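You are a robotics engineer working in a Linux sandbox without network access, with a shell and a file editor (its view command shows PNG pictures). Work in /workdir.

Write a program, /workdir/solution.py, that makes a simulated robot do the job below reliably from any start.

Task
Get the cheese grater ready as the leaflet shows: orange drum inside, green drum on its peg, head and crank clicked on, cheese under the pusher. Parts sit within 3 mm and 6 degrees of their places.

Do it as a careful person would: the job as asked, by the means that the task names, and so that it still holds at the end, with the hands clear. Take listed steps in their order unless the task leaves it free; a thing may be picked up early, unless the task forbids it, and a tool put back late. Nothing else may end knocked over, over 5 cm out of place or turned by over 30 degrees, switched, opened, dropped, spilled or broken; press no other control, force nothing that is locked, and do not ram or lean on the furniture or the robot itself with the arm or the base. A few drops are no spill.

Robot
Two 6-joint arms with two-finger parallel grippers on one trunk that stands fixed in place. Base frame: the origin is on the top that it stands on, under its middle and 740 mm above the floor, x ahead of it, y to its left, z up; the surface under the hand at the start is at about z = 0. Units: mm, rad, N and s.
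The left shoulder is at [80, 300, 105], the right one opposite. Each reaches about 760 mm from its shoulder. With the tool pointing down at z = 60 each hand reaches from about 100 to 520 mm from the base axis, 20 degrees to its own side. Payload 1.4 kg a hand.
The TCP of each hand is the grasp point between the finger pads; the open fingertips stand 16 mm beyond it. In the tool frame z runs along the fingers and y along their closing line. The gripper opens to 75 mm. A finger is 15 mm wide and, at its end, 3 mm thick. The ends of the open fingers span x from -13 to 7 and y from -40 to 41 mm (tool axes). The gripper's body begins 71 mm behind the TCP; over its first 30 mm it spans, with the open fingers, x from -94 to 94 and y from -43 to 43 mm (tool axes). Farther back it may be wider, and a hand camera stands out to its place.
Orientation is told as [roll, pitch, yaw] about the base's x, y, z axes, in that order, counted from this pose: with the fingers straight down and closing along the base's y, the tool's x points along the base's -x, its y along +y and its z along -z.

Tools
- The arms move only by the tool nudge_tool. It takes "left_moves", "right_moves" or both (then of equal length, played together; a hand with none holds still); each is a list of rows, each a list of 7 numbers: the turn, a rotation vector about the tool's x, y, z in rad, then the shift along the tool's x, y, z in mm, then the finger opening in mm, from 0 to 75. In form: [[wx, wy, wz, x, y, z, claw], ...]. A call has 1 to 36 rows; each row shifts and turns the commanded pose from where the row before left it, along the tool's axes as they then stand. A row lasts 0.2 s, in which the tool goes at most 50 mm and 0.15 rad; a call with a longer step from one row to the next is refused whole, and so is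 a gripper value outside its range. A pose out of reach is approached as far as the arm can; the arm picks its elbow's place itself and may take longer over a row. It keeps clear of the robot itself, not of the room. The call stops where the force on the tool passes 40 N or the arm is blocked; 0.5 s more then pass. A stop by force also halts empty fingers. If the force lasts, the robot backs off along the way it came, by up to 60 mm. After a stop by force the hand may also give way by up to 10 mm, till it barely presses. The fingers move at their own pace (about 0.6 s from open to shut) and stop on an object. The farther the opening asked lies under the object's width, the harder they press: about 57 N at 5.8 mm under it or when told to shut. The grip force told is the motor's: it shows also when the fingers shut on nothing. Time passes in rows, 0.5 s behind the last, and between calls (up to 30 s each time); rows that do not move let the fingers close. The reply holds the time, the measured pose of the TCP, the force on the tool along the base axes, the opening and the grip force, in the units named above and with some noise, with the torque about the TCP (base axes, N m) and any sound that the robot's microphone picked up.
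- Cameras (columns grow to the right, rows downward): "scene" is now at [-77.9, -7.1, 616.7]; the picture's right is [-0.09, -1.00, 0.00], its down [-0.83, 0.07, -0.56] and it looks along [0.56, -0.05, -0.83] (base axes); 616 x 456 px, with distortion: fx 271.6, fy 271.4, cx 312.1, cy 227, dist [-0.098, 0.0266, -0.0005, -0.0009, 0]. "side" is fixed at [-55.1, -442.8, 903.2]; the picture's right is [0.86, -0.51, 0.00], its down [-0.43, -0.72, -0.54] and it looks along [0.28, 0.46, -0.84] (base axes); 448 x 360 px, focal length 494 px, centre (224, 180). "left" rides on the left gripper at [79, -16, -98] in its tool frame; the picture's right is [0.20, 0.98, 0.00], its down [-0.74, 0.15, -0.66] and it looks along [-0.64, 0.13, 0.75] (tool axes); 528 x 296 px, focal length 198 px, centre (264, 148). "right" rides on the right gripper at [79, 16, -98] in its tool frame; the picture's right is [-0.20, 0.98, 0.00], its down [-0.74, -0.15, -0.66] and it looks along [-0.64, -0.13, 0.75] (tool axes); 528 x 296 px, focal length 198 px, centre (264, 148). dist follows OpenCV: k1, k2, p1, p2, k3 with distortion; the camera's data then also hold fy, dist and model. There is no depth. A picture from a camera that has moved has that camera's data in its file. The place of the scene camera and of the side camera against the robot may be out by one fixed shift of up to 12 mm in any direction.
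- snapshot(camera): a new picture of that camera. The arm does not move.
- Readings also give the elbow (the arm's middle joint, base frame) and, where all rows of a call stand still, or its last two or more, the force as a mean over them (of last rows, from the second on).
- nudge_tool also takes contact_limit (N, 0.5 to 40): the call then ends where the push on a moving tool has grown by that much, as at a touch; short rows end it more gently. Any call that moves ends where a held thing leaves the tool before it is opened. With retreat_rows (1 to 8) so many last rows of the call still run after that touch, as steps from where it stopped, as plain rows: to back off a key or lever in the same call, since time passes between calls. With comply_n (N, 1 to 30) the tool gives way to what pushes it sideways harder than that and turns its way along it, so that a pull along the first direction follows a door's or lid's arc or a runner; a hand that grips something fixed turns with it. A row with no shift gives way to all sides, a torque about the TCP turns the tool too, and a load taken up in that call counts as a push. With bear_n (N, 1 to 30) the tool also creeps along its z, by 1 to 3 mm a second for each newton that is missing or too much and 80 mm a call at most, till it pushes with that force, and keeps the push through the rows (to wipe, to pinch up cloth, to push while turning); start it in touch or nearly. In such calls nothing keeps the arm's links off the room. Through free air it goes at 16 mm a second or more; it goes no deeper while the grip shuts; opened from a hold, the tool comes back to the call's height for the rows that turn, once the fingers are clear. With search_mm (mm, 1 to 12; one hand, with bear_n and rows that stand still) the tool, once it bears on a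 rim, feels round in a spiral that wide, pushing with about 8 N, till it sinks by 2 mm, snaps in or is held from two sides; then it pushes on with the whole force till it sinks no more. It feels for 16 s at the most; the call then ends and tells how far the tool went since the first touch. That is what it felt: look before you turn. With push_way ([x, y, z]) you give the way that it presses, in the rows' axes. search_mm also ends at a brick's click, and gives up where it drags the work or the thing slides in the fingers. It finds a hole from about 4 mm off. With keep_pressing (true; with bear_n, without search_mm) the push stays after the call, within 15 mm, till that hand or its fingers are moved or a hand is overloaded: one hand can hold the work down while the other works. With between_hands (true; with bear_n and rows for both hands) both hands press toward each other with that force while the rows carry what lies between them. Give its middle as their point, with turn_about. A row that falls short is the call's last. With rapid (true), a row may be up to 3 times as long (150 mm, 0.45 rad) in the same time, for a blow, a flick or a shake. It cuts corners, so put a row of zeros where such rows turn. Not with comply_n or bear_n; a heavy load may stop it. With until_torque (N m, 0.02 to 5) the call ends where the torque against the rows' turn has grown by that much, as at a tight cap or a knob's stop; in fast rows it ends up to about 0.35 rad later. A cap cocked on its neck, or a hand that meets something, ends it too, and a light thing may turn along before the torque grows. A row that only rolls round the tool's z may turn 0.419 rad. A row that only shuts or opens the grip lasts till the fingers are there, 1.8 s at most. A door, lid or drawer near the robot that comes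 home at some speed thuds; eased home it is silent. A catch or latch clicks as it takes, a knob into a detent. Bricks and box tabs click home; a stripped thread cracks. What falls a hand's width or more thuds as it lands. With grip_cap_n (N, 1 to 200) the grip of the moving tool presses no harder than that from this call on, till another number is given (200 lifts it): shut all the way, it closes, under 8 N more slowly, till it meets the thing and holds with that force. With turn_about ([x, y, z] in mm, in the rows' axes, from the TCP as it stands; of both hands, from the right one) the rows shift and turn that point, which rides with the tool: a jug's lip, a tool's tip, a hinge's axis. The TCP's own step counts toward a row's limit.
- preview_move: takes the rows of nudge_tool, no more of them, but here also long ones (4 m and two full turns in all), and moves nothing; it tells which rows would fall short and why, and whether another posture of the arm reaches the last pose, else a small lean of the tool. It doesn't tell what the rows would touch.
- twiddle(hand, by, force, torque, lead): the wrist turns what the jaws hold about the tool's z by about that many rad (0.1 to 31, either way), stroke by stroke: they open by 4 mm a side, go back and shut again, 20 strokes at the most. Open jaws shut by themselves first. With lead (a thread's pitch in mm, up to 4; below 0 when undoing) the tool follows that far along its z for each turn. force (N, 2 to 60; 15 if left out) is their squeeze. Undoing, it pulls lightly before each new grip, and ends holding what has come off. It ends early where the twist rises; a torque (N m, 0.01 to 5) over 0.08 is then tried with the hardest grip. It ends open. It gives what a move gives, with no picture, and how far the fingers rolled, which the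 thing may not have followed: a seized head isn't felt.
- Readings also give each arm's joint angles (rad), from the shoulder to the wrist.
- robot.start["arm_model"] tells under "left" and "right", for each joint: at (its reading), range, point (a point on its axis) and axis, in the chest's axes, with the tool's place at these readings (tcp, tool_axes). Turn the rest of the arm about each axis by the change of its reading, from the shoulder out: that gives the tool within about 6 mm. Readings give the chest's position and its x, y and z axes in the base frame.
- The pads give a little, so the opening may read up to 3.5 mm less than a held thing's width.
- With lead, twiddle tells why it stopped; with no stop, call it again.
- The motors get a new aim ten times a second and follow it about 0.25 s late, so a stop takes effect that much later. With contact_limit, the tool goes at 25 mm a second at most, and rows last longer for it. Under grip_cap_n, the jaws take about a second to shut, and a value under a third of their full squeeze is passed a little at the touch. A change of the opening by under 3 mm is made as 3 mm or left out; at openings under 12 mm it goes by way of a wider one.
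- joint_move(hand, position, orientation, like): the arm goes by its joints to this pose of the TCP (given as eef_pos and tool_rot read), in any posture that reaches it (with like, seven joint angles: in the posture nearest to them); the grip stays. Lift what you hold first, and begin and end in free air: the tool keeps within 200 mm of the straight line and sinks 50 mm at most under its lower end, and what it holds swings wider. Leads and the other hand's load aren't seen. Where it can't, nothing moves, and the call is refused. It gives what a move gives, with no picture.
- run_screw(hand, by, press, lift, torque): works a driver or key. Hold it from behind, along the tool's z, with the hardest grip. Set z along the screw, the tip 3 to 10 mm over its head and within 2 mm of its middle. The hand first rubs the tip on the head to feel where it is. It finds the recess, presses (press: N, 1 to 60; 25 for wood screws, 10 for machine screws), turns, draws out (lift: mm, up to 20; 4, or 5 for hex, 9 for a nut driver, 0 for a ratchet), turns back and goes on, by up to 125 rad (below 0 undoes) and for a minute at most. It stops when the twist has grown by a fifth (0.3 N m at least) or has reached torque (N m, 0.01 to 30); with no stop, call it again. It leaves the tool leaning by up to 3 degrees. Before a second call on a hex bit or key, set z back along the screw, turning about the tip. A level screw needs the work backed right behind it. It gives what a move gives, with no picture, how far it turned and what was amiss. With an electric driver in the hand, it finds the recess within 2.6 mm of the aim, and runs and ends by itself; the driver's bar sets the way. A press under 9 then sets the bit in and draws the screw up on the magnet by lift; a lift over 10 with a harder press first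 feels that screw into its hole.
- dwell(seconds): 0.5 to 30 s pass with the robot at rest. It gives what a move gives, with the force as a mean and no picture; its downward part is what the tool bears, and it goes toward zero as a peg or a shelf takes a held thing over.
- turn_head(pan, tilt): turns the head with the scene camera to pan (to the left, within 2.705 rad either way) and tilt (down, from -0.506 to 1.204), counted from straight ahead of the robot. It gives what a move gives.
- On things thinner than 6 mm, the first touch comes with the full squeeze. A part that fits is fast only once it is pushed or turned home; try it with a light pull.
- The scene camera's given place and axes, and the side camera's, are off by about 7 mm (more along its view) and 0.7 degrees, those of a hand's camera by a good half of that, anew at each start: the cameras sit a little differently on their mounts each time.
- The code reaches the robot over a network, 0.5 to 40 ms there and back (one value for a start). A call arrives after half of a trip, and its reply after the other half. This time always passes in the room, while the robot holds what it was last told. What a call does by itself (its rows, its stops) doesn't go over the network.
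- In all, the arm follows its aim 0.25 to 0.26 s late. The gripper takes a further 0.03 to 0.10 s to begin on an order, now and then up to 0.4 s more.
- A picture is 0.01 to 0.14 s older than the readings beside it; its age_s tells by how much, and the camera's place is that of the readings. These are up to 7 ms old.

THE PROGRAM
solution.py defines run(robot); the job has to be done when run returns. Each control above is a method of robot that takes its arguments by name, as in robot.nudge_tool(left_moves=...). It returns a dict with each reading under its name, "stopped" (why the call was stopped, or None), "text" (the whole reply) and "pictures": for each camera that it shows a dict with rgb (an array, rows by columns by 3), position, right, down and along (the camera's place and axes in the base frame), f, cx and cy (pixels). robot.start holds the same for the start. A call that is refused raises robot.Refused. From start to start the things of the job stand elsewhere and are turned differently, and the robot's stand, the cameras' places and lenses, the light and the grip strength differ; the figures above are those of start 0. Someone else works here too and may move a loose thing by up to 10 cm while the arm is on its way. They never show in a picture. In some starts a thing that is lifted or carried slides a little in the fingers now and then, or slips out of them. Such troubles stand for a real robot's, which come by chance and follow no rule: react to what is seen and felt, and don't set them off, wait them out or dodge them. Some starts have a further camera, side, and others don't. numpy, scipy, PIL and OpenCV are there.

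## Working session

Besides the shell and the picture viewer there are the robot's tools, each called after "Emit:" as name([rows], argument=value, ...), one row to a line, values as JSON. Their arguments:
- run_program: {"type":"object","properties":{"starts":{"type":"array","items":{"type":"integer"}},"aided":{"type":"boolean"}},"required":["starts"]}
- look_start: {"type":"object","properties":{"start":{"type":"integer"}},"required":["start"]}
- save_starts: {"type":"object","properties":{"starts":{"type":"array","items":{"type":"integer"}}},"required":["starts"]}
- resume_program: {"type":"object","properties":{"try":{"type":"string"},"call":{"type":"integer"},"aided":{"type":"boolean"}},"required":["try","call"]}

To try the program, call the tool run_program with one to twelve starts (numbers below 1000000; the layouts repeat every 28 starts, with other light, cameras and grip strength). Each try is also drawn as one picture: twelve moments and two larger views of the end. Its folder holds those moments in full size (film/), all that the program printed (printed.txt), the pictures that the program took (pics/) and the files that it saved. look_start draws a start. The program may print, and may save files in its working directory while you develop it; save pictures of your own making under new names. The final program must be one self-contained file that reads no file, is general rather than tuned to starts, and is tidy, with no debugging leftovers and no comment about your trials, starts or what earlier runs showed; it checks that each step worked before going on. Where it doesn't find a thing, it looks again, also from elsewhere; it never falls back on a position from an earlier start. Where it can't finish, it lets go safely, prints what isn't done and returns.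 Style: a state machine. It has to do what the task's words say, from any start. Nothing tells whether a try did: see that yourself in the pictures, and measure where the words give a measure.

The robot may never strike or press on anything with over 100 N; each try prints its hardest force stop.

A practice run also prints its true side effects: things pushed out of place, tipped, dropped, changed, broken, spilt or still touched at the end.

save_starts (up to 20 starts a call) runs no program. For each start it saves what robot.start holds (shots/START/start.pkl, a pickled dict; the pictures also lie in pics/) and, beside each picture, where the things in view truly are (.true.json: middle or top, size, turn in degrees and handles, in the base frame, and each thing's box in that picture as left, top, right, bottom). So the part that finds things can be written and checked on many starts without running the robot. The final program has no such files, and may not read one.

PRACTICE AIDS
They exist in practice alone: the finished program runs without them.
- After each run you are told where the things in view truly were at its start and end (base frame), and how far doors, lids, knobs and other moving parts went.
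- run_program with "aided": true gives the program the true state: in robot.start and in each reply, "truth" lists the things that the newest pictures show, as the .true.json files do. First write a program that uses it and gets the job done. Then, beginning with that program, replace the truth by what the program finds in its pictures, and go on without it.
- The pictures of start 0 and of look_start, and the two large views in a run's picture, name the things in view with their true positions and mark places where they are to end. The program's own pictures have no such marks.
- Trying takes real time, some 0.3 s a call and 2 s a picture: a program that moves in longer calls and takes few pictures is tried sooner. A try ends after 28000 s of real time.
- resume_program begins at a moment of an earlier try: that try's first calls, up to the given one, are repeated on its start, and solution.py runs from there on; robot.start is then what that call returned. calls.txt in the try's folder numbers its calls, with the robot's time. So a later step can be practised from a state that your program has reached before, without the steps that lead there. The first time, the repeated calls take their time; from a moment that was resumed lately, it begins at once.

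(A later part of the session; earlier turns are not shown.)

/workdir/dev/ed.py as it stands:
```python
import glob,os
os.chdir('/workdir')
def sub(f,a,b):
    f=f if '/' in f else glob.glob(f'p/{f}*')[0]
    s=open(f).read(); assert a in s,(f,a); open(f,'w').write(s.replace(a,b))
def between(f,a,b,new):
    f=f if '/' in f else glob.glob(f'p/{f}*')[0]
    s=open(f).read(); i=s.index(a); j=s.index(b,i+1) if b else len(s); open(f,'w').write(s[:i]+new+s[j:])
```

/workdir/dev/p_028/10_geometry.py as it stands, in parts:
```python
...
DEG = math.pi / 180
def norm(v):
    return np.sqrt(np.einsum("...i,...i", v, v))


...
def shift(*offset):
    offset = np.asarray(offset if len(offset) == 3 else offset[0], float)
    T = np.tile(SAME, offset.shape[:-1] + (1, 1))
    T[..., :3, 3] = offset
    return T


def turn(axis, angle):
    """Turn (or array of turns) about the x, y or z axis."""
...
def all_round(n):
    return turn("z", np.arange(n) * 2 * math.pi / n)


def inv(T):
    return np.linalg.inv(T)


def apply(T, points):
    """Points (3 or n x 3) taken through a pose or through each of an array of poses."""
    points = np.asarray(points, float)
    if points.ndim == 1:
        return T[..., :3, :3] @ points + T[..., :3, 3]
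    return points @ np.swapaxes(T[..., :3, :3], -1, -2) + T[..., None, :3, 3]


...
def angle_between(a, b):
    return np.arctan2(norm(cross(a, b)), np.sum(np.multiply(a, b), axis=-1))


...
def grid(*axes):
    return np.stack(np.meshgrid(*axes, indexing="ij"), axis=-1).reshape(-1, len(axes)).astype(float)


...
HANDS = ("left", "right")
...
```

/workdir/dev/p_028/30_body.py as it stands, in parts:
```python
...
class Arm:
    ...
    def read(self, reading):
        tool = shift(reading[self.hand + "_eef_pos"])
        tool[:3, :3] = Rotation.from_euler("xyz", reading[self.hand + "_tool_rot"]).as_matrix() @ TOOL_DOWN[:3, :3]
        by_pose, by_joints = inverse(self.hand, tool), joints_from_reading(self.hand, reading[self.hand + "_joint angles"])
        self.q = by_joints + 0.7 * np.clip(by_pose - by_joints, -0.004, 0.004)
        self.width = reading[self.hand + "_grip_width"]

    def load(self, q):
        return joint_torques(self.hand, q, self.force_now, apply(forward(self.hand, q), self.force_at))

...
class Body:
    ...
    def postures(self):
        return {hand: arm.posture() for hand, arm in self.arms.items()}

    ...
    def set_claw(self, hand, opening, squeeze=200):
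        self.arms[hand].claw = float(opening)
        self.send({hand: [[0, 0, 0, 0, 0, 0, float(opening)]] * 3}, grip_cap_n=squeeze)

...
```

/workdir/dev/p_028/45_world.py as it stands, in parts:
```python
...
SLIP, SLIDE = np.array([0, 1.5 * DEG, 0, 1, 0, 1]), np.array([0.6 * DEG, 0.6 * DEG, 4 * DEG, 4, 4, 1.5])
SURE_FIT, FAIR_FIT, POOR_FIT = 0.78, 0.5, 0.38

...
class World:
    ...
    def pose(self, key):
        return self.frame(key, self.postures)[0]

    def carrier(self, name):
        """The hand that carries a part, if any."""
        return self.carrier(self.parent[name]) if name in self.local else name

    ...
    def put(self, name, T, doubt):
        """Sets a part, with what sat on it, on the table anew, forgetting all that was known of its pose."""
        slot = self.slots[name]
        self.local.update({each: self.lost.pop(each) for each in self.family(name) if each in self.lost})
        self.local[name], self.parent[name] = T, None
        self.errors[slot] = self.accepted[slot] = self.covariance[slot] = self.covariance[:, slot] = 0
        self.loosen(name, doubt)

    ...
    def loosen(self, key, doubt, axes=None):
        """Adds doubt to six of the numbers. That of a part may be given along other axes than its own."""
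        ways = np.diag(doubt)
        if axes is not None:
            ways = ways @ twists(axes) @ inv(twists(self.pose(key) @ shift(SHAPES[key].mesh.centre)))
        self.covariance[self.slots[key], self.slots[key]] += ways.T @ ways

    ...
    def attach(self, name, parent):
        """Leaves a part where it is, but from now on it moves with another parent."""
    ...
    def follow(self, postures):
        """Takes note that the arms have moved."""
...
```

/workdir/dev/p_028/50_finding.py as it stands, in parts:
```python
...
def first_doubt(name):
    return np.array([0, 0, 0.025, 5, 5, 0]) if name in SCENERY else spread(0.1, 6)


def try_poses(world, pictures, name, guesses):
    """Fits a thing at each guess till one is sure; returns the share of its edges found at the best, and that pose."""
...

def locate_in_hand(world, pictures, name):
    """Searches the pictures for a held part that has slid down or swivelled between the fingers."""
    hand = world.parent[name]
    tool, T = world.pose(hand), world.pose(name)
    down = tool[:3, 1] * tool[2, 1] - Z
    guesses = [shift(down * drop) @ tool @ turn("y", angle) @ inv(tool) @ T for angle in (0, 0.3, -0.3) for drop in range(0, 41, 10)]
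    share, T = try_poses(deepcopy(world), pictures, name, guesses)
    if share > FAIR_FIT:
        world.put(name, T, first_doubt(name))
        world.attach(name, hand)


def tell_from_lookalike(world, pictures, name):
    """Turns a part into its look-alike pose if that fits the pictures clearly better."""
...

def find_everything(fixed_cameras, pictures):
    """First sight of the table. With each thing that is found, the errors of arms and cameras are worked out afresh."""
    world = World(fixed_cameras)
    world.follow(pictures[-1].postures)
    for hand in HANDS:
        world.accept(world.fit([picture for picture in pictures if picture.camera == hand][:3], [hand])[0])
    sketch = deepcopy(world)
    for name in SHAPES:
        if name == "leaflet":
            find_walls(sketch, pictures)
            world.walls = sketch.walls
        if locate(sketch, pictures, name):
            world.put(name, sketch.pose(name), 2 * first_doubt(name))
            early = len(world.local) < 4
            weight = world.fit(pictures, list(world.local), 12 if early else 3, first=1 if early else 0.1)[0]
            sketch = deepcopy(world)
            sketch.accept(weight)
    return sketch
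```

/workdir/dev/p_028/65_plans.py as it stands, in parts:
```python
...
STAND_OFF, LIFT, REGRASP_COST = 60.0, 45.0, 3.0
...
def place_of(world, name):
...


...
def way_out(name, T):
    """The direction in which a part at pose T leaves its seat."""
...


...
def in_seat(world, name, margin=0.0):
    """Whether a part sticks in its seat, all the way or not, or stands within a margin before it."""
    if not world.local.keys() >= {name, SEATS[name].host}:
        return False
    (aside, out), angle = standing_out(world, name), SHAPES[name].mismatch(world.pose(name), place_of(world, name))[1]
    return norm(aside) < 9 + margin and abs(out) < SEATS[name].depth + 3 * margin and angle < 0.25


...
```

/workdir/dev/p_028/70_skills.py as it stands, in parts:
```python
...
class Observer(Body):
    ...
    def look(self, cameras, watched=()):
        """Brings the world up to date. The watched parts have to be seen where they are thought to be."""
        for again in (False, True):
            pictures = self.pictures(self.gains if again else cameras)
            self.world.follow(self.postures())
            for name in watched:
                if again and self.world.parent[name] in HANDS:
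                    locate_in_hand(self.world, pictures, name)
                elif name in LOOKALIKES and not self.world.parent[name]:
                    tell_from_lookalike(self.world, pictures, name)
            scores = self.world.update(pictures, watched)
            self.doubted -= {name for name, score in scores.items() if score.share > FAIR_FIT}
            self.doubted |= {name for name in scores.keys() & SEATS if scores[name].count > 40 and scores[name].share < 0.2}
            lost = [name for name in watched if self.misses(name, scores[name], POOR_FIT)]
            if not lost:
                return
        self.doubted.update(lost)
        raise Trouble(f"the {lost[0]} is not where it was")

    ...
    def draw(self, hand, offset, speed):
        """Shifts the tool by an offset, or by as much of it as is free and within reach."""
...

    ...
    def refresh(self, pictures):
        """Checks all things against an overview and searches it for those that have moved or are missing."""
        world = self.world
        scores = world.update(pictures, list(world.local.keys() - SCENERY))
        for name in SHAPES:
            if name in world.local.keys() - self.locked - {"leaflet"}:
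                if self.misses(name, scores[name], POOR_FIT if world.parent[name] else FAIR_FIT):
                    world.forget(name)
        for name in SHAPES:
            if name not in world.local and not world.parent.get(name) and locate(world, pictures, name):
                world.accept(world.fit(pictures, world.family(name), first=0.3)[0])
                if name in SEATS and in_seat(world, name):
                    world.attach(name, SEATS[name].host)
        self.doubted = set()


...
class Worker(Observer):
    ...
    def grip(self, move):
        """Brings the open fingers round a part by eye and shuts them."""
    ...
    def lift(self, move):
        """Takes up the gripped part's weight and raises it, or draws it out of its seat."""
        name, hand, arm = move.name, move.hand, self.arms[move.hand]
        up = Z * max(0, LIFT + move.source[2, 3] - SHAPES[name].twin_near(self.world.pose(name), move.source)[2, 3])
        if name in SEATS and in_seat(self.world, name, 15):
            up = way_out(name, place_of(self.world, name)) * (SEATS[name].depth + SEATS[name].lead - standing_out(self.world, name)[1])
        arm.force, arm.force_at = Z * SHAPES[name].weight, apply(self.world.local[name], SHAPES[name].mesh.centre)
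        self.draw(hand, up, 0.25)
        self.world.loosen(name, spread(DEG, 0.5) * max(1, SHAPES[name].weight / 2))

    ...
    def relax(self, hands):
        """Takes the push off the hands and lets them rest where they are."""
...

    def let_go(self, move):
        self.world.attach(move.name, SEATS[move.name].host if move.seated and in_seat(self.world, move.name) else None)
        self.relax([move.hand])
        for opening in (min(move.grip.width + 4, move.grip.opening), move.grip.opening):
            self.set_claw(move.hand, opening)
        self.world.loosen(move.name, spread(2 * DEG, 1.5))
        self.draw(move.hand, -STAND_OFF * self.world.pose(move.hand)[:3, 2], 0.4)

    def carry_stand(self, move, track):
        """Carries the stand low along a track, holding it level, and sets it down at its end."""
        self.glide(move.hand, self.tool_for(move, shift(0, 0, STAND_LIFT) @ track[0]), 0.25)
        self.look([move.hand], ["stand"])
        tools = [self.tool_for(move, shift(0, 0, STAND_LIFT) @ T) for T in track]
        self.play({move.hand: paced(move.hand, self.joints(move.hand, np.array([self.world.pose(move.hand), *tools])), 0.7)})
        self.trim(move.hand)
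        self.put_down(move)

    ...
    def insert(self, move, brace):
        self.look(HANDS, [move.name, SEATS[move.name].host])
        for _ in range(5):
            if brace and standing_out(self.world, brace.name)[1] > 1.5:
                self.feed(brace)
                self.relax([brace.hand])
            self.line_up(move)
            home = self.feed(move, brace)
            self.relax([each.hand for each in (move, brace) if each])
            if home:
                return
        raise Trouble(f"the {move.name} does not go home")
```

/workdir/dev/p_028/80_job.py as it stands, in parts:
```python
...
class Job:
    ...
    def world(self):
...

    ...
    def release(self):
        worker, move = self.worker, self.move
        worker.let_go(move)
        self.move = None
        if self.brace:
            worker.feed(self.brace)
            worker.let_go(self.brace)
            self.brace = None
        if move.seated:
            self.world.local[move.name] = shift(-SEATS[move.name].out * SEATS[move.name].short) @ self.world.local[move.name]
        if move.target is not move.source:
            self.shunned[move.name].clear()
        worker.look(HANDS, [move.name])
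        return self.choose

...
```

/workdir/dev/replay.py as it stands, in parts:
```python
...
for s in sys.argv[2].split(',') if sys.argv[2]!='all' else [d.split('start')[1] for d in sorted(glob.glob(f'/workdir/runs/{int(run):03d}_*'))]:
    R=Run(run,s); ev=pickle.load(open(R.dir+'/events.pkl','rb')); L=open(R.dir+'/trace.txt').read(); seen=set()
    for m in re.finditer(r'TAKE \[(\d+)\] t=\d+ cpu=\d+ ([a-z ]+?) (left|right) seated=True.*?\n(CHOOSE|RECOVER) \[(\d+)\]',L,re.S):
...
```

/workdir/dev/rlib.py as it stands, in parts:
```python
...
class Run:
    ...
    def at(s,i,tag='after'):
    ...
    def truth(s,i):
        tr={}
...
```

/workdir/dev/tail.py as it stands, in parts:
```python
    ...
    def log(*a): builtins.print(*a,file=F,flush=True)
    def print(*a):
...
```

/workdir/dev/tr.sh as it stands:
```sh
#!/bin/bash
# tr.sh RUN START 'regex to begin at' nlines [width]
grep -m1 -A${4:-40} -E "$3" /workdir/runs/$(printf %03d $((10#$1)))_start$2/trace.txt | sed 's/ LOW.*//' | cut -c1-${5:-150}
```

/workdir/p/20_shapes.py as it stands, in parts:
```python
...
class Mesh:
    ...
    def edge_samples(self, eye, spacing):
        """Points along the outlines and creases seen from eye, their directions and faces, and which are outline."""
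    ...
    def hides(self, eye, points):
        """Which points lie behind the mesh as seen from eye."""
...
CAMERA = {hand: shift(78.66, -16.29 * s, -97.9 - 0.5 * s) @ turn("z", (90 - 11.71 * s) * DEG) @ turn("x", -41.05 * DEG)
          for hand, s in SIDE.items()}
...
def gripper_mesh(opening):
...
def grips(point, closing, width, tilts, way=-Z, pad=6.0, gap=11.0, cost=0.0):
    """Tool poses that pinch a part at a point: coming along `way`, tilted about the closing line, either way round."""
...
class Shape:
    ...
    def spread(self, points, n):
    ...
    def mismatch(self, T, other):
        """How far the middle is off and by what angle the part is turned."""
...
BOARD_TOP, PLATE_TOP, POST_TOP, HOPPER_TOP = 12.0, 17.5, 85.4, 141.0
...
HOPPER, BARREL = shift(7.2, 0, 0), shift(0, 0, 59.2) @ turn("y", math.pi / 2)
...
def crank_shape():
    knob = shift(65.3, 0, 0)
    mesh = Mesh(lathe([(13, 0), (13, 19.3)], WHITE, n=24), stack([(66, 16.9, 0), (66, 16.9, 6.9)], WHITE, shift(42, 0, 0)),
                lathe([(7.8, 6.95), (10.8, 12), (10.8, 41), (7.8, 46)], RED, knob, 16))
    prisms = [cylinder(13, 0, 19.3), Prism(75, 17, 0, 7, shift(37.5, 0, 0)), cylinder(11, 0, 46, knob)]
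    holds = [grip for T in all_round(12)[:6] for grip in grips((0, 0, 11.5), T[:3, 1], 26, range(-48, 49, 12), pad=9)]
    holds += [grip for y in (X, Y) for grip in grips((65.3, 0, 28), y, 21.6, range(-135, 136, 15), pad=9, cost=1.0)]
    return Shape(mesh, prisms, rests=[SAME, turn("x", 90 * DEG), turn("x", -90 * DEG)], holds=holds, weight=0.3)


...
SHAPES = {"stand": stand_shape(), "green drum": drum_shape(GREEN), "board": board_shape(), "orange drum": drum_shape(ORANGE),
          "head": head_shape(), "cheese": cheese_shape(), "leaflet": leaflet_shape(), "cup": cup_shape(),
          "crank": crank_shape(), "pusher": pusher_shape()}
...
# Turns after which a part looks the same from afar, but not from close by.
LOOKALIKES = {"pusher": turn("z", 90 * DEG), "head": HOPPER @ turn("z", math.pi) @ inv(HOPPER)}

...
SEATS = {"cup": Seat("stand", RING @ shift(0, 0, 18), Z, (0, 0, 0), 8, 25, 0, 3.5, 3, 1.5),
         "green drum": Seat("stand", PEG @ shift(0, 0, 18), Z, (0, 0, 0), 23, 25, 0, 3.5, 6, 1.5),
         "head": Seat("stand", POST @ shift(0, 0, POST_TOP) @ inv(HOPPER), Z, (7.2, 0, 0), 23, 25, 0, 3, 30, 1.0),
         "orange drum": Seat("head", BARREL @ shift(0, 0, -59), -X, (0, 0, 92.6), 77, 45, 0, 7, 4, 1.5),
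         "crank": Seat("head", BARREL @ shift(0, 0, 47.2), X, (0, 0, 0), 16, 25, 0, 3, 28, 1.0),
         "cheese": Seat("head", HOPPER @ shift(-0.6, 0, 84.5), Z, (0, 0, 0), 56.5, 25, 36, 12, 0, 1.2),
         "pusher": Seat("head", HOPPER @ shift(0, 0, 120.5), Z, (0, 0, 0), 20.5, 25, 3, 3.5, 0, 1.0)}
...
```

View /workdir/dev/v.png

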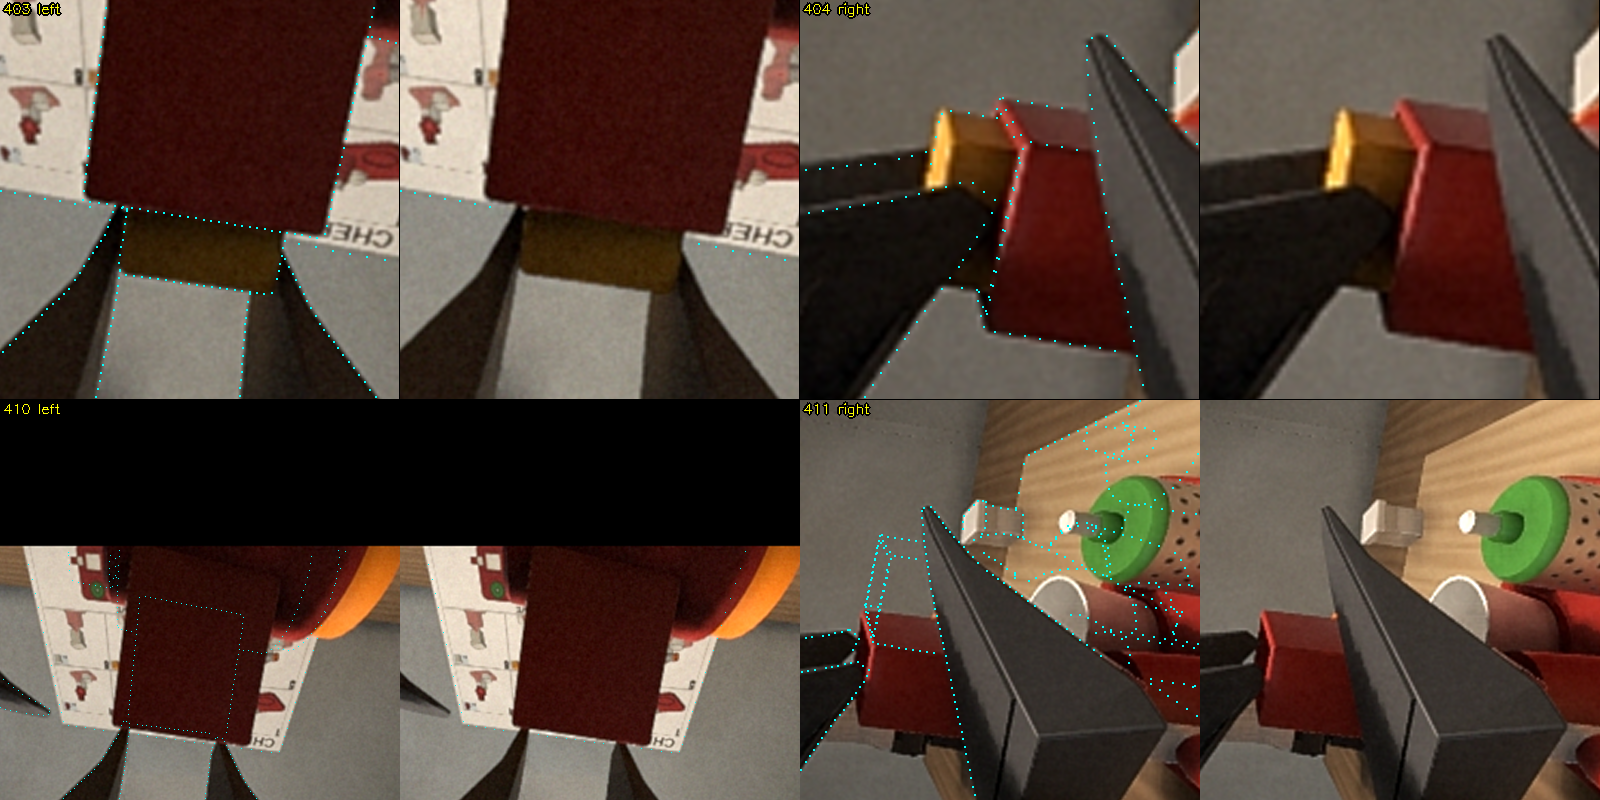

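```bash
cd /workdir/dev; grep -l "claw.* 58 -> 41.2" ../runs/02[3-8]*/trace.txt; cat > t.py <<'E'
from rlib import *
import re
from multiprocessing import Pool
def one(d):
    run,s=d.split('/')[-1].split('_start'); R=Run(run,s); L=open(R.dir+'/trace.txt').read(); out=[]
    for m in re.finditer(r'TAKE \[(\d+)\] t=\d+ cpu=\d+ ([a-z ]+?) (left|right) seated=(True|False).*?\n(RELEASE|RECOVER) \[(\d+)\]',L,re.S):
        if m[5]!='RELEASE': continue
        n,h,i=m[2],m[3],int(m[6])
        k=[x[1] for x in R.snaps if x[1]<=i][-1]
        W,_=R.at(k)
        zs=[r[h+'_eef_pos'] for _,_,r in R.log[k-2:i+3] if h+'_eef_pos' in r]
        gap=np.nan
        if n in('cheese','pusher') and m[4]=='True':
            v=apply(inv(W.pose('head'))@W.pose(h),gripper_mesh(W.postures[h].width).vertices[:56])
            v=np.vstack([np.linspace(v[a],v[a+4],10) for a in list(range(24))+list(range(28,52))])
            v=v[(abs(v[:,0]-7.2)<32)&(abs(v[:,1])<29)]
            gap=v[:,2].min()-HOPPER_TOP if len(v) else 99
        out.append((n,m[4],run,s,gap,np.subtract(zs[-1],zs[0])))
    return out
A=sum(Pool(2).map(one,sorted(glob.glob('/workdir/runs/02[5678]_*'))),[])
for n in SEATS:
    B=[a for a in A if a[0]==n and a[1]=='True']
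    print(n,'dz',np.percentile([b[5][2] for b in B],[0,10,50,90,100]).round(1),'dxy',np.percentile([norm(b[5][:2]) for b in B],[50,90,100]).round(1))
    if n in('cheese','pusher'):
        print('   gap',np.sort([b[4] for b in B]).round(1)); print('   after',np.sort([b[4]+b[5][2] for b in B]).round(1))
E
OMP_NUM_THREADS=1 python3 t.py
```

```text
../runs/028_start45/trace.txt
cup dz [-5.  -1.3 -0.2  0.4  0.8] dxy [0.4 0.9 1.1]
green drum dz [-2.3 -0.6  0.   0.9  3.2] dxy [0.5 0.9 1.8]
head dz [-2.   2.8  4.2  6.2 10.5] dxy [2.6 3.4 4.8]
orange drum dz [-5.7 -1.  -0.3  0.2  1.1] dxy [ 0.7  1.9 11.5]
crank dz [-2.5 -1.5 -0.5  1.1  2.6] dxy [2.1 3.  4.7]
cheese dz [-4.1 -1.8 -0.4  0.2  1.6] dxy [1.  1.7 2.8]
   gap [ 0.2  0.7  0.8  0.9  0.9  1.   1.2  1.2  1.4  1.5  1.5  1.5  1.7  1.8  1.8  1.9  2.1  2.3  2.5  2.6  2.6  2.8  2.8  2.9  3.   3.4  3.6  3.6  3.6  3.7  3.8  3.9  4.3
  4.3  4.7  4.8  4.9  5.   5.3  5.5  5.9  7.8  8.2  8.4 18.4]
   after [-2.   0.2  0.3  0.3  0.5  0.6  0.7  0.7  0.8  1.   1.   1.1  1.4  1.4  1.5  1.5  1.6  1.6  1.6  1.7  1.7  1.8  1.9  2.2  2.2  2.2  2.2  2.3  2.3  2.5  3.1  3.2  3.2
  3.4  3.8  4.1  4.7  4.9  5.   5.2  5.3  6.9  6.9  8.3 20. ]
pusher dz [-3.2 -2.5 -1.3 -0.1  0.1] dxy [0.5 1.1 1.6]
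   gap [27.4 27.9 28.9 29.1 29.1 29.7 29.8 29.8 29.9 30.1 30.2 30.4 30.6 30.7 30.8 30.8 30.9 31.  31.1 31.2 31.5 31.6 31.6 31.8 31.8 31.8 31.9 32.1 32.3 32.3 32.5 33.  33.1
 33.1 33.1 33.2 33.2 34.5 34.6 35.3 37.3 37.4 38.4 40.1]
   after [24.2 26.3 26.7 26.8 27.2 27.2 28.1 28.4 28.4 28.7 28.8 28.9 29.4 29.4 29.5 29.6 29.7 29.7 29.8 30.  30.2 30.2 30.3 30.4 30.5 30.6 30.7 30.7 31.6 31.6 31.7 32.  32.1
 32.5 32.6 32.7 32.9 32.9 33.1 35.1 35.1 35.1 37.6 38.5]
```

```bash
cd /workdir/dev; cat > t.py <<'E'
from rlib import *
S=SHAPES['crank']; rows={}
for g in S.grips:
    if g.width!=26: continue
    T=inv(g.pose); out=[]
    for h in HANDS:
        eye=apply(g.pose,CAMERA[h][:3,3]); p,_,f,_=S.mesh.edge_samples(eye,3/198)
        k=(p[:,0]>20)&~S.mesh.hides(eye,p)&~gripper_mesh(25.).hides(CAMERA[h][:3,3],apply(T,p)); out.append(k.sum())
    az=round(math.degrees(math.atan2(T[1,0],-g.pose[1,1])))
    tilt=round(math.degrees(math.atan2(T[0,2],-T[2,2])))
    rows.setdefault(az,[]).append((tilt,min(out)))
for az in sorted(rows): print(az,' '.join(f'{a}:{b}' for a,b in sorted(rows[az])))
E
OMP_NUM_THREADS=1 python3 t.py; for d in ../runs/02[5678]_*; do grep -A9 'TAKE.*crank .*seated=True' $d/trace.txt | grep -A1 'claw' | grep crank | sed -E 's/.*crank ([0-9.\/]+).*dyaw/\1 dyaw/' | tr '\n' ';'; done
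```

```text
-150 -48:26 -36:17 -24:14 -12:7 0:9
-30 -36:178 -24:173 -12:154 0:124 12:106 24:84 36:96 48:76
0 -48:177 -36:174 -24:155 -12:141 0:119 12:109 24:104 36:99 48:91
30 -36:175 -24:171 -12:152 0:127 12:106 24:83 36:97 48:74
150 -48:27 -36:18 -24:13 -12:7 0:9
180 -48:16 -36:26 -24:51 -12:67 0:80 12:88 24:89
0.89/133 dyaw -0.3 tilt 1.8/0;0.87/114 dyaw -0.3 tilt 1.8/1;0.84/113 dyaw 122.9 tilt 89.5/92;0.86/121 dyaw -0.5 tilt 3.5/4;0.90/130 dyaw 0.3 tilt 3.5/0;0.89/113 dyaw -0.2 tilt 2.6/2;0.91/117 dyaw 0.2 tilt 3.4/0;0.93/146 dyaw -0.7 tilt 1.6/1;0.86/113 dyaw -0.5 tilt 9.6/13;0.83/138 dyaw -0.1 tilt 13.2/15;0.73/134 dyaw 55.0 tilt 90.0/91 LOW right:0.33/131;0.87/108 dyaw -0.1 tilt 2.8/1;0.88/151 dyaw 0.8 tilt 2.1/2 LOW right:0.21/152;0.91/115 dyaw -0.6 tilt 3.1/2;0.93/130 dyaw 0.2 tilt 2.8/0;0.91/129 dyaw 0.2 tilt 1.7/1;0.84/116 dyaw -1.2 tilt 10.1/14;0.82/113 dyaw 0.0 tilt 2.7/2;0.89/146 dyaw 0.2 tilt 1.2/0;0.88/116 dyaw 0.4 tilt 3.2/1;0.89/145 dyaw 0.2 tilt 2.6/1;0.92/146 dyaw -0.6 tilt 2.1/0;0.92/140 dyaw -0.2 tilt 1.7/0;0.75/117 dyaw -0.2 tilt 1.9/1 LOW stand:0.40/84;0.81/153 dyaw 0.1 tilt 1.6/0;0.90/148 dyaw -0.4 tilt 0.3/0;0.78/148 dyaw 96.1 tilt 89.9/92;0.93/156 dyaw -0.0 tilt 4.7/3;0.92/140 dyaw 1.0 tilt 1.7/0;0.82/137 dyaw 39.8 tilt 90.8/93 LOW right:0.33/145;0.90/143 dyaw 0.3 tilt 1.9/0;0.63/42 dyaw -6.2 tilt 0.7/1 LOW right:0.38/140;0.92/150 dyaw -0.0 tilt 1.5/0;0.89/137 dyaw 0.1 tilt 2.1/0;0.90/134 dyaw -0.2 tilt 1.6/0;0.91/145 dyaw -0.7 tilt 1.6/0;0.87/110 dyaw 0.0 tilt 3.5/2;0.87/116 dyaw -1.2 tilt 3.7/1;0.90/118 dyaw 0.1 tilt 2.2/0;0.89/123 dyaw -0.2 tilt 2.6/1;0.92/137 dyaw -0.3 tilt 1.4/0;0.77/130 dyaw 0.6 tilt 15.6/25;0.89/120 dyaw 0.4 tilt 2.5/0;0.83/154 dyaw 0.2 tilt 2.5/1;0.93/144 dyaw 0.1 tilt 2.3/0;0.92/133 dyaw -0.1 tilt 1.2/0;0.70/114 dyaw 1.0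 tilt 13.8/24;0.93/118 dyaw -0.4 tilt 2.5/0;0.87/144 dyaw -0.1 tilt 1.6/1;0.78/35 dyaw -9.3 tilt 0.9/2;0.76/172 dyaw 0.3 tilt 9.4/10;0.86/117 dyaw 0.5 tilt 2.7/1;0.67/116 dyaw 25.9 tilt 90.4/92;
```

```bash
cd /workdir/dev; cat > t.py <<'E'
from ed import *
sub('20','''    holds = [grip for T in all_round(12)[:6] for grip in grips((0, 0, 11.5), T[:3, 1], 26, range(-48, 49, 12), pad=9)]
''','''    holds = [grip for T in all_round(12)[:6] for grip in grips((0, 0, 11.5), T[:3, 1], 26, range(-48, 49, 12), pad=9)]
    knob_hidden = [grip.pose[0, 0] < 0 and abs(grip.pose[0, 1]) > 0.1 for grip in holds]
    holds = [grip._replace(cost=grip.cost + 5 * hidden) for grip, hidden in zip(holds, knob_hidden)]
''')
sub('20','''LOOKALIKES = {"pusher": turn("z", 90 * DEG), "head": HOPPER @ turn("z", math.pi) @ inv(HOPPER)}''','''LOOKALIKES = {"pusher": [turn("z", 90 * DEG)]}''')
sub('20','56.5, 25, 36, 12, 0, 1.2)','56.5, 25, 40.5, 12, 0, 1.2)')
between('50','def locate_in_hand','def find_everything','''def other_poses(world, name):
    """Where else a part may be: slid and swivelled between the fingers, stuck where it was to slide home, or turned."""
    parent, T = world.parent[name], world.pose(name)
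    if parent in HANDS:
        tool = world.pose(parent)
        down = tool[:3, 1] * tool[2, 1] - Z
        return [shift(down * drop) @ tool @ turn("y", angle) @ inv(tool) @ T
                for angle, drop in grid(np.linspace(-1.2, 1.2, 9), range(0, 41, 10)) if abs(angle) * drop < 13]
    if parent:
        return [shift(way_out(name, place_of(world, name)) * out) @ T for out in np.arange(8, SEATS[name].short, 8)]
    return [T @ turned for turned in LOOKALIKES.get(name, ())]


def reconsider(world, pictures, name):
    """Moves a part to one of its other likely poses if that fits the pictures clearly better."""
    parent, guesses = world.parent[name], other_poses(world, name)
    if guesses and (share := try_poses(deepcopy(world), pictures, name, [world.pose(name)])[0]) < GOOD_FIT:
        better, T = try_poses(deepcopy(world), pictures, name, guesses)
        if better > max(share + 0.12, FAIR_FIT):
            world.put(name, T, first_doubt(name))
            world.attach(name, parent)


''')
sub('45','SURE_FIT, FAIR_FIT, POOR_FIT = 0.78, 0.5, 0.38','SURE_FIT, GOOD_FIT, FAIR_FIT, POOR_FIT = 0.78, 0.68, 0.5, 0.38')
sub('70','''                if again and self.world.parent[name] in HANDS:
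                    locate_in_hand(self.world, pictures, name)
                elif name in LOOKALIKES and not self.world.parent[name]:
                    tell_from_lookalike(self.world, pictures, name)
''','''                reconsider(self.world, pictures, name)
''')
E
python3 t.py; cat > t2.py <<'E'
from rlib import *
from multiprocessing import Pool
def one(d):
    run,start=d.split('/')[-1].split('_start'); r=Run(run,start); out=[]
    for t,i,_,PP in r.snaps:
      if t.startswith('before') and len(PP)<6:
        for n in t[7:].split(','):
            if not n: continue
            W,P=r.at(i,'before'); T=W.pose(n); G=other_poses(W,n)
            if not G: continue
            kind='hand' if W.parent[n] in HANDS else 'seat' if W.parent[n] else 'loose'
            if kind=='hand' and n in SEATS and in_seat(W,n): kind='inside'
            a,Ta=try_poses(deepcopy(W),P,n,[T])
            if a>.68: out.append((kind,n,a)); continue
            t0=time.time(); b,Tb=try_poses(deepcopy(W),P,n,G); t0=time.time()-t0
            tr=r.truth(i)[n]; S=SHAPES[n]
            def err(T): return round(norm(apply(T,S.mesh.centre)-tr['centre'])),round(angle_between(T[:3,2],Z)/DEG-tr['tilt'])
            m=S.mismatch(Ta,Tb)
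            out.append((kind,n,round(a,2),round(b,2),run,start,i,(round(m[0]),round(m[1]/DEG)),err(Ta),err(Tb),round(t0,1)))
    return out
R=sum(Pool(2).map(one,sorted(glob.glob('/workdir/runs/'+sys.argv[1])),1),[])
pickle.dump(R,open('t.pkl','wb'))
E
time OMP_NUM_THREADS=1 timeout 570 python3 t2.py '028_*'
```

```text
real	2m32.802s
user	4m47.000s
sys	0m0.438s
```

```bash
cd /workdir/dev; cat > t3.py <<'E'
import pickle,collections,sys
R=pickle.load(open('t.pkl','rb'))
c=collections.defaultdict(lambda:[0,0,0])
for r in R:
    k=c[r[0]]; k[0]+=1
    if len(r)>3: k[1]+=1; k[2]+=r[-1]
print(dict(c))
for r in sorted((r for r in R if len(r)>3 and r[3]>max(r[2]+.07,.5)),key=lambda r:(r[0],r[4:7])): print(*[str(x).replace('np.float64','') for x in r[:-1]])
E
python3 t3.py
```

```text
{'hand': [604, 95, 89.89999999999998], 'inside': [470, 122, 134.00000000000003], 'seat': [16, 16, 1.7000000000000006], 'loose': [54, 10, 0.1]}
hand crank 0.6 0.87 028 30 456 (12, 16) (17, -16) (5, 0)
hand pusher 0.47 0.78 028 30 570 (21, 25) (28, 41) (7, 17)
hand pusher 0.51 0.67 028 30 573 (8, 13) (18, 30) (9, 17)
hand pusher 0.44 0.66 028 30 575 (10, 14) (18, 30) (8, 16)
hand pusher 0.31 0.61 028 30 682 (9, 12) (11, -6) (2, 4)
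hand cup 0.67 0.77 028 31 114 (2, 1) (9, 0) (9, 0)
hand cup 0.64 0.85 028 34 108 (2, 1) (6, 1) (4, 1)
hand cup 0.65 0.82 028 34 110 (2, 2) (6, 2) (4, 0)
hand orange drum 0.51 0.64 028 34 321 (8, 8) (6, 1) (8, 8)
hand cup 0.59 0.68 028 37 74 (2, 0) (4, 0) (6, 0)
hand pusher 0.45 0.56 028 37 562 (11, 4) (5, 2) (15, 0)
hand orange drum 0.33 0.68 028 40 264 (6, 1) (13, -1) (11, -1)
hand crank 0.6 0.78 028 40 374 (9, 15) (14, -17) (8, -3)
hand green drum 0.54 0.78 028 43 129 (3, 6) (8, 1) (8, 0)
hand orange drum 0.44 0.56 028 43 421 (11, 9) (7, 1) (12, 9)
hand orange drum 0.48 0.6 028 43 430 (6, 6) (7, 1) (10, -3)
hand orange drum 0.5 0.58 028 43 433 (10, 8) (7, 1) (12, 9)
hand head 0.63 0.82 028 47 166 (0, 1) (7, 0) (6, 0)
hand head 0.67 0.79 028 47 168 (0, 0) (7, 0) (7, 0)
hand orange drum 0.63 0.71 028 48 264 (1, 1) (6, 0) (6, 1)
inside orange drum 0.62 0.72 028 30 422 (3, 3) (3, 0) (5, -2)
inside crank 0.67 0.81 028 30 490 (4, 13) (5, -10) (3, 2)
inside cup 0.59 0.78 028 31 126 (1, 1) (9, 1) (9, 0)
inside cup 0.49 0.8 028 34 183 (6, 1) (10, -1) (6, -1)
inside cup 0.63 0.73 028 37 83 (1, 2) (4, 2) (4, 0)
inside orange drum 0.67 0.75 028 37 232 (1, 1) (6, -2) (6, -1)
inside orange drum 0.65 0.74 028 37 236 (2, 2) (7, -2) (6, 0)
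inside orange drum 0.58 0.65 028 39 350 (8, 8) (4, -3) (7, 5)
inside cup 0.67 0.75 028 42 96 (4, 0) (2, -1) (3, 0)
inside orange drum 0.47 0.55 028 43 436 (11, 9) (7, 2) (12, 10)
inside crank 0.5 0.59 028 45 297 (26, 10) (5, 4) (25, 0)
inside crank 0.52 0.6 028 45 301 (26, 10) (5, 5) (24, 0)
inside crank 0.48 0.6 028 45 309 (26, 10) (5, 5) (24, -1)
inside crank 0.49 0.57 028 45 313 (27, 10) (5, 4) (25, 0)
inside crank 0.52 0.62 028 45 317 (26, 10) (5, 4) (24, -1)
inside orange drum 0.67 0.75 028 48 318 (3, 1) (4, 0) (6, 1)
loose pusher 0.39 0.52 028 30 582 (3, 89) (22, -1) (24, -1)
loose pusher 0.36 0.52 028 30 586 (8, 90) (14, 0) (22, -1)
```

```bash
cd /workdir/dev; sed -i 's/if a>.68: out/if a>.68 and kind!="loose": out/' t2.py; time OMP_NUM_THREADS=1 timeout 578 python3 t2.py '02[567]_*'; sed -i 's/r\[3\]>max(r\[2\]+.07,.5)/r[3]>max(r[2]+.07,.5) and (r[0] in ("loose","seat") or r[3]>max(r[2]+.12,.66) and max(r[7])>3)/' t3.py; python3 t3.py
```

```text
{'hand': [1999, 301, 284.3000000000006], 'inside': [1486, 353, 393.20000000000005], 'seat': [33, 33, 3.9000000000000026], 'loose': [154, 154, 0.1]}
hand cheese 0.67 0.8 025 12 393 (2, 4) (3, 0) (4, 0)
hand cheese 0.6 0.81 025 12 396 (2, 6) (4, 1) (5, 1)
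hand stand 0.66 0.81 025 14 58 (4, 2) (6, -2) (9, 0)
hand stand 0.61 0.82 025 14 60 (5, 2) (5, -1) (8, 0)
hand stand 0.54 0.74 025 14 62 (6, 3) (13, -3) (10, 0)
hand head 0.41 0.74 025 4 48 (11, 2) (11, 0) (9, -1)
hand green drum 0.27 0.82 026 24 144 (25, 2) (26, 2) (7, 1)
hand cheese 0.63 0.79 027 12 509 (2, 12) (6, 12) (6, 0)
hand head 0.4 0.77 027 30 187 (18, 6) (19, 3) (3, 0)
hand orange drum 0.25 0.75 027 51 327 (23, 9) (30, -14) (7, -5)
inside orange drum 0.53 0.69 026 22 453 (13, 13) (14, -3) (16, 9)
inside orange drum 0.52 0.68 027 22 210 (3, 4) (7, -3) (4, 0)
loose pusher 0.5 0.83 027 12 538 (9, 85) (10, -2) (8, 1)
loose pusher 0.53 0.79 027 12 540 (4, 89) (7, -2) (9, 2)
loose pusher 0.63 0.79 027 12 579 (12, 90) (13, 5) (9, 4)
loose pusher 0.52 0.86 027 12 581 (3, 85) (7, 10) (8, 1)
loose pusher 0.59 0.85 027 12 583 (3, 89) (8, 0) (9, 0)
loose pusher 0.6 0.73 027 12 622 (1, 90) (7, 12) (8, 3)
loose pusher 0.39 0.69 027 12 663 (2, 88) (7, 0) (9, 0)
loose pusher 0.49 0.76 027 12 665 (5, 90) (6, 8) (8, 1)
real	7m28.610s
user	14m45.954s
sys	0m2.349s
```

```bash
cd /workdir/dev; cat > t.py <<'E'
from ed import *
sub('50','''    if parent:
        return [shift(way_out(name, place_of(world, name)) * out) @ T for out in np.arange(8, SEATS[name].short, 8)]
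''','''    if parent and SEATS[name].short:
        return [shift(way_out(name, place_of(world, name)) * out) @ T for out in np.arange(8, SEATS[name].depth, 8)]
''')
between('50','def reconsider','def find_everything','''def reconsider(world, pictures, name, lost):
    """Moves a part to the best of its likely poses if it has been lost or if that fits the pictures clearly better."""
    parent, guesses = world.parent[name], other_poses(world, name)
    if not guesses:
        return
    share, T = try_poses(deepcopy(world), pictures, name, [world.pose(name)])
    needed = FAIR_FIT if lost else max(share + 0.12, GOOD_FIT)
    if share < GOOD_FIT:
        share, T = try_poses(deepcopy(world), pictures, name, [T, *guesses])
    if share > needed:
        world.put(name, T, first_doubt(name))
        world.attach(name, parent)


''')
sub('70','''        for again in (False, True):
            pictures = self.pictures(self.gains if again else cameras)
            self.world.follow(self.postures())
            for name in watched:
                reconsider(self.world, pictures, name)
''','''        lost = []
        for chosen in (cameras, self.gains):
            pictures = self.pictures(chosen)
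            self.world.follow(self.postures())
            for name in watched:
                if name in lost or not (self.world.carrier(name) and in_seat(self.world, name)):
                    reconsider(self.world, pictures, name, name in lost)
''')
sub('65','''    if not world.local.keys() >= {name, SEATS[name].host}:''','''    if name not in SEATS or not world.local.keys() >= {name, SEATS[name].host}:''')
sub('70','if name in SEATS and in_seat(world, name):','if in_seat(world, name):')
sub('70','if name in SEATS and in_seat(self.world, name, 15):','if in_seat(self.world, name, 15):')
between('70','    def let_go','    def carry_stand','''    def let_go(self, move):
        """Opens the fingers and backs off. Fingers that cannot open are first drawn up from where they are wedged."""
        name, hand, arm = move.name, move.hand, self.arms[move.hand]
        self.world.attach(name, SEATS[name].host if move.seated and in_seat(self.world, name) else None)
        self.relax([hand])
        for opening in (min(move.grip.width + 4, move.grip.opening), move.grip.opening):
            self.set_claw(hand, opening)
        if self.world.parent[name] and SEATS[name].short:
            self.world.local[name] = SEATS[name].pose
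        self.world.loosen(name, spread(2 * DEG, 1.5))
        if arm.width < move.grip.opening - 10:
            self.set_claw(hand, max(arm.width - 1, 0))
            self.draw(hand, 20 * Z, 0.2)
        self.draw(hand, -STAND_OFF * self.world.pose(hand)[:3, 2], 0.4)

''')
sub('70','''            self.relax([each.hand for each in (move, brace) if each])
''','''            if SEATS[move.name].push:
                self.relax([each.hand for each in (move, brace) if each])
''')
sub('80','''        if move.seated:
            self.world.local[move.name] = shift(-SEATS[move.name].out * SEATS[move.name].short) @ self.world.local[move.name]
''','')
E
python3 t.py; cd ..; grep -h "claw" runs/02[5-8]*/trace.txt | awk '$4>0 && $4-$6>3' | head -20; bash dev/tr.sh 28 45 'RELEASE \[412' 8 170
```

```text
  [408] claw left 58 -> 39.6 force 0.1
  [415] claw right 58 -> 41.2 force 0.1
RELEASE [412] t=667 cpu=85
  [414] claw right 40 -> 39.6 force 0.0
  [415] claw right 58 -> 41.2 force 0.1
  [418] cheese 0.00/0 aside(0.0 -1.3 -0.0) out 0.1 ang 0.3 TRUE(0.0 -2.4 0.0) err(6.5 4.7 0.0) dyaw -0.0 tilt 1.4/3
CHOOSE [418] t=678 cpu=85
TAKE [418] t=678 cpu=85 pusher left seated=True cost 1.5 w46 at(-3.9 0.0 58.7) z(0.1 0.1 -1.0)->(0.0 -1.0 -0.2) (167.6 169.0 23.3)->(287.3 -63.2 217.9)
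  [421] pusher 0.94/93 err(5.4 3.2 2.1) dyaw -1.5 tilt 84.7/85
  [423] pusher 0.93/140 err(5.6 3.2 2.1) dyaw -4.7 tilt 85.0/85
  [425] pusher 0.93/140 err(5.6 3.1 2.1) dyaw -5.5 tilt 85.0/85
```

```bash
cd /workdir; bash dev/tr.sh 28 43 'TAKE.*head .*seated=True' 130 170 | grep -v '\] stand' | grep -v ' ft ' | head -75
```

```text
TAKE [184] t=306 cpu=64 head right seated=True cost 1.1 w45 at(8.5 0.0 121.5) z(0.3 -0.6 -0.8)->(0.1 0.6 -0.8) (518.0 -465.2 1.6)->(271.2 -21.7 97.9)
  [186] head 0.85/231 err(-6.6 2.0 0.4) dyaw -0.4 tilt 0.3/0
  [188] head 0.75/305 err(-7.0 2.2 0.2) dyaw -0.5 tilt 0.8/0
  [190] head 0.77/313 err(-7.1 2.2 0.4) dyaw -0.6 tilt 1.0/0
  [192] head 0.78/306 err(-7.0 2.1 0.5) dyaw -0.7 tilt 1.0/0
  [194] claw right 0 -> 45.6 force 56.9
  [196] head 0.84/291 err(-8.2 2.2 -1.6) dyaw -1.7 tilt 3.4/1
FIT [196] t=321 cpu=65
  [200] head 0.64/403 aside(4.0 4.0 -0.0) out 50.1 ang 1.5 TRUE(3.8 1.1 51.1) err(-7.6 3.4 -0.2) dyaw -0.9 tilt 1.4/4
    line up
  [203] head 0.65/416 aside(-0.4 0.6 0.0) out 33.9 ang 0.9 TRUE(-1.2 -1.9 34.1) err(-7.2 4.2 0.5) dyaw -0.8 tilt 0.6/3
  [206] head 0.60/432 aside(-1.6 1.2 0.0) out 23.3 ang 0.7 TRUE(-2.2 0.1 24.1) err(-6.9 3.4 -0.1) dyaw -0.7 tilt 0.2/3
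  [210] head 0.66/436 aside(0.0 3.8 -0.0) out 23.6 ang 2.4 TRUE(0.8 0.1 24.1) err(-8.8 4.6 0.4) dyaw 0.9 tilt 1.0/4
    push 2.5
  [214] head 0.68/427 aside(0.8 0.8 -0.0) out 23.2 ang 1.6 TRUE(0.8 0.1 24.1) err(-8.0 3.2 -0.1) dyaw -0.7 tilt 0.7/3
    push 4.0
  [218] head 0.61/433 aside(0.6 1.4 -0.0) out 23.3 ang 0.8 TRUE(-0.2 -0.9 24.1) err(-7.2 4.0 0.1) dyaw -0.8 tilt 0.5/3
    push 4.0
  [222] head 0.61/435 aside(0.0 1.0 -0.0) out 23.4 ang 0.6 TRUE(-0.2 -0.9 24.1) err(-7.5 3.4 0.1) dyaw -1.0 tilt 0.5/3
    push 4.0
  [226] head 0.63/432 aside(-0.2 1.0 -0.0) out 23.4 ang 0.6 TRUE(-0.2 -0.9 24.1) err(-7.8 3.6 0.1) dyaw -0.8 tilt 0.4/3
    line up
  [230] head 0.64/415 aside(-0.2 1.4 0.0) out 35.8 ang 0.2 TRUE(-0.2 -0.9 36.1) err(-7.0 4.2 0.5) dyaw -1.3 tilt 0.3/3
  [233] head 0.66/433 aside(-1.7 -0.3 0.0) out 31.6 ang 0.4 TRUE(-1.2 -1.9 32.1) err(-7.4 3.6 0.2) dyaw -1.0 tilt 0.4/3
  [236] head 0.69/416 aside(1.5 -1.2 -0.0) out 29.8 ang 1.2 TRUE(0.8 -2.9 30.1) err(-7.3 3.7 0.5) dyaw -2.2 tilt 0.7/3
  [239] head 0.66/415 aside(1.2 1.6 -0.0) out 28.8 ang 0.3 TRUE(0.8 0.1 29.1) err(-7.2 3.6 0.5) dyaw -2.1 tilt 0.3/3
  [242] head 0.64/432 aside(0.2 0.3 -0.0) out 28.2 ang 0.1 TRUE(-0.2 -1.9 28.1) err(-6.9 4.1 1.0) dyaw -1.2 tilt 0.1/3
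  [245] head 0.64/432 aside(0.4 0.1 -0.0) out 23.2 ang 0.8 TRUE(-1.2 -2.9 24.1) err(-6.5 4.4 -0.0) dyaw -1.1 tilt 0.7/4
  [249] head 0.66/422 aside(2.7 3.2 -0.0) out 23.6 ang 1.0 TRUE(0.8 1.1 24.1) err(-6.4 3.3 0.4) dyaw -1.1 tilt 1.0/4
    line up
  [253] head 0.69/422 aside(0.6 5.7 0.0) out 35.3 ang 1.5 TRUE(0.8 2.1 36.1) err(-7.5 4.4 0.2) dyaw -1.0 tilt 0.9/4
  [256] head 0.66/429 aside(-1.2 -1.3 0.0) out 32.8 ang 1.2 TRUE(-0.2 -4.9 33.1) err(-8.3 5.4 0.6) dyaw 1.0 tilt 0.2/3
  [259] head 0.69/419 aside(0.7 -1.6 -0.0) out 30.8 ang 1.3 TRUE(0.8 -3.9 31.1) err(-7.1 4.2 0.5) dyaw -0.5 tilt 0.2/3
  [262] head 0.71/420 aside(0.4 -0.4 -0.0) out 27.2 ang 0.6 TRUE(-0.2 -2.9 28.1) err(-7.1 4.8 -0.0) dyaw -0.5 tilt 0.4/2
  [265] head 0.73/437 aside(-0.4 2.2 0.0) out 23.3 ang 2.5 TRUE(-1.2 -1.9 24.1) err(-7.8 4.5 0.2) dyaw 0.9 tilt 1.4/4
  [269] head 0.72/425 aside(1.3 2.9 0.0) out 23.4 ang 0.7 TRUE(0.8 -0.9 24.1) err(-7.4 5.1 0.3) dyaw 0.7 tilt 0.6/3
    push 2.5
  [273] head 0.72/418 aside(1.2 3.4 -0.0) out 23.2 ang 0.9 TRUE(1.8 -0.9 24.1) err(-8.3 5.2 0.1) dyaw 1.1 tilt 0.8/4
    push 4.0
  [277] head 0.68/421 aside(0.6 3.2 -0.0) out 23.3 ang 1.1 TRUE(0.8 -0.9 24.1) err(-8.3 4.9 0.2) dyaw 1.2 tilt 0.9/4
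    push 4.0
  [281] head 0.69/432 aside(0.3 2.1 0.0) out 23.0 ang 0.8 TRUE(-0.2 -1.9 24.1) err(-7.3 5.1 -0.1) dyaw 1.2 tilt 0.7/3
    push 4.0
  [285] head 0.68/441 aside(-0.8 -0.4 0.0) out 14.0 ang 0.7 TRUE(-0.2 -2.9 14.1) err(-7.7 4.8 0.9) dyaw 1.3 tilt 0.5/2
    push 4.0
  [289] head 0.71/437 aside(-0.9 -0.7 0.0) out 12.4 ang 0.3 TRUE(-0.2 -3.9 13.1) err(-8.2 5.1 0.3) dyaw 1.1 tilt 0.1/2
    push 4.0
  [293] head 0.65/433 aside(-0.9 -0.3 0.0) out 7.0 ang 0.6 TRUE(-0.2 -3.9 8.1) err(-8.6 5.8 -0.1) dyaw 1.4 tilt 0.2/2
    push 4.0
  [297] head 0.69/441 aside(0.1 -0.3 -0.0) out 6.9 ang 1.4 TRUE(-1.2 -3.9 7.1) err(-7.7 4.6 1.0) dyaw 1.4 tilt 1.2/3
    push 8.1
  [301] head 0.69/440 aside(-0.3 -0.1 0.0) out 6.0 ang 0.8 TRUE(-0.2 -2.9 7.1) err(-8.3 4.7 0.1) dyaw 1.6 tilt 0.3/2
    push 13.8
  [305] head 0.70/443 aside(-0.4 -0.3 0.0) out 4.9 ang 0.9 TRUE(-0.2 -3.9 6.1) err(-8.4 5.9 -0.1) dyaw 1.7 tilt 0.2/2
    push 21.9
!!   [307] ROBOT None ['heard: snap']
  [309] head 0.69/427 aside(-0.2 -0.3 0.0) out -0.7 ang 1.0 TRUE(-0.2 -2.9 1.1) err(-8.2 5.3 -0.7) dyaw 1.8 tilt 0.5/2
RELEASE [310] t=524 cpu=79
  [312] claw right 49 -> 48.5 force 0.1
  [313] claw right 67 -> 66.6 force 0.1
  [316] head 0.81/390 aside(0.2 0.7 0.0) out 0.8 ang 1.3 TRUE(-0.2 -2.9 1.1) err(-7.9 4.0 0.9) dyaw 1.4 tilt 1.3/2
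CHOOSE [316] t=530 cpu=79
TAKE [316] t=530 cpu=81 green drum right seated=True cost 1.6 w54 at(4.6 0.0 58.9) z(-0.2 0.7 -0.6)->(-0.2 0.7 -0.6) (355.7 -42.2 34.6)->(356.1 -42.0 30.9)
  [319] green drum 0.69/206 aside(0.6 -2.3 -0.0) out 1.2 ang 0.7 TRUE(0.2 -0.8 0.5) err(-7.2 2.0 1.4) dyaw 0.0 tilt 0.5/0
  [321] green drum 0.75/233 aside(0.3 -1.1 -0.0) out -0.3 ang 0.4 TRUE(0.2 -0.8 0.5) err(-7.7 2.6 -0.2) dyaw 0.0 tilt 0.2/0
  [322] claw right 0 -> 52.9 force 56.4
  [324] green drum 0.74/231 aside(2.0 1.0 -0.0) out 50.6 ang 0.5 TRUE(2.2 0.2 50.5) err(-8.2 2.6 0.5) dyaw 0.0 tilt 0.5/0
FIT [324] t=550 cpu=83
  [328] green drum 0.72/361 aside(-0.7 1.2 0.0) out 50.8 ang 0.4 TRUE(-0.8 0.2 50.5) err(-7.3 2.2 0.6) dyaw 0.0 tilt 0.9/1
    line up
  [331] green drum 0.74/361 aside(-1.9 0.0 0.0) out 33.5 ang 1.0 TRUE(-0.8 0.2 32.5) err(-7.2 1.6 1.1) dyaw 0.0 tilt 1.4/1
  [334] green drum 0.71/363 aside(1.1 -0.6 -0.0) out 30.1 ang 0.6 TRUE(1.2 0.2 28.5) err(-7.6 1.3 1.7) dyaw 0.0 tilt 0.1/0
  [337] green drum 0.72/358 aside(0.7 1.1 0.0) out 16.7 ang 0.5 TRUE(1.2 0.2 15.5) err(-7.2 2.3 1.3) dyaw 0.0 tilt 1.2/1
```

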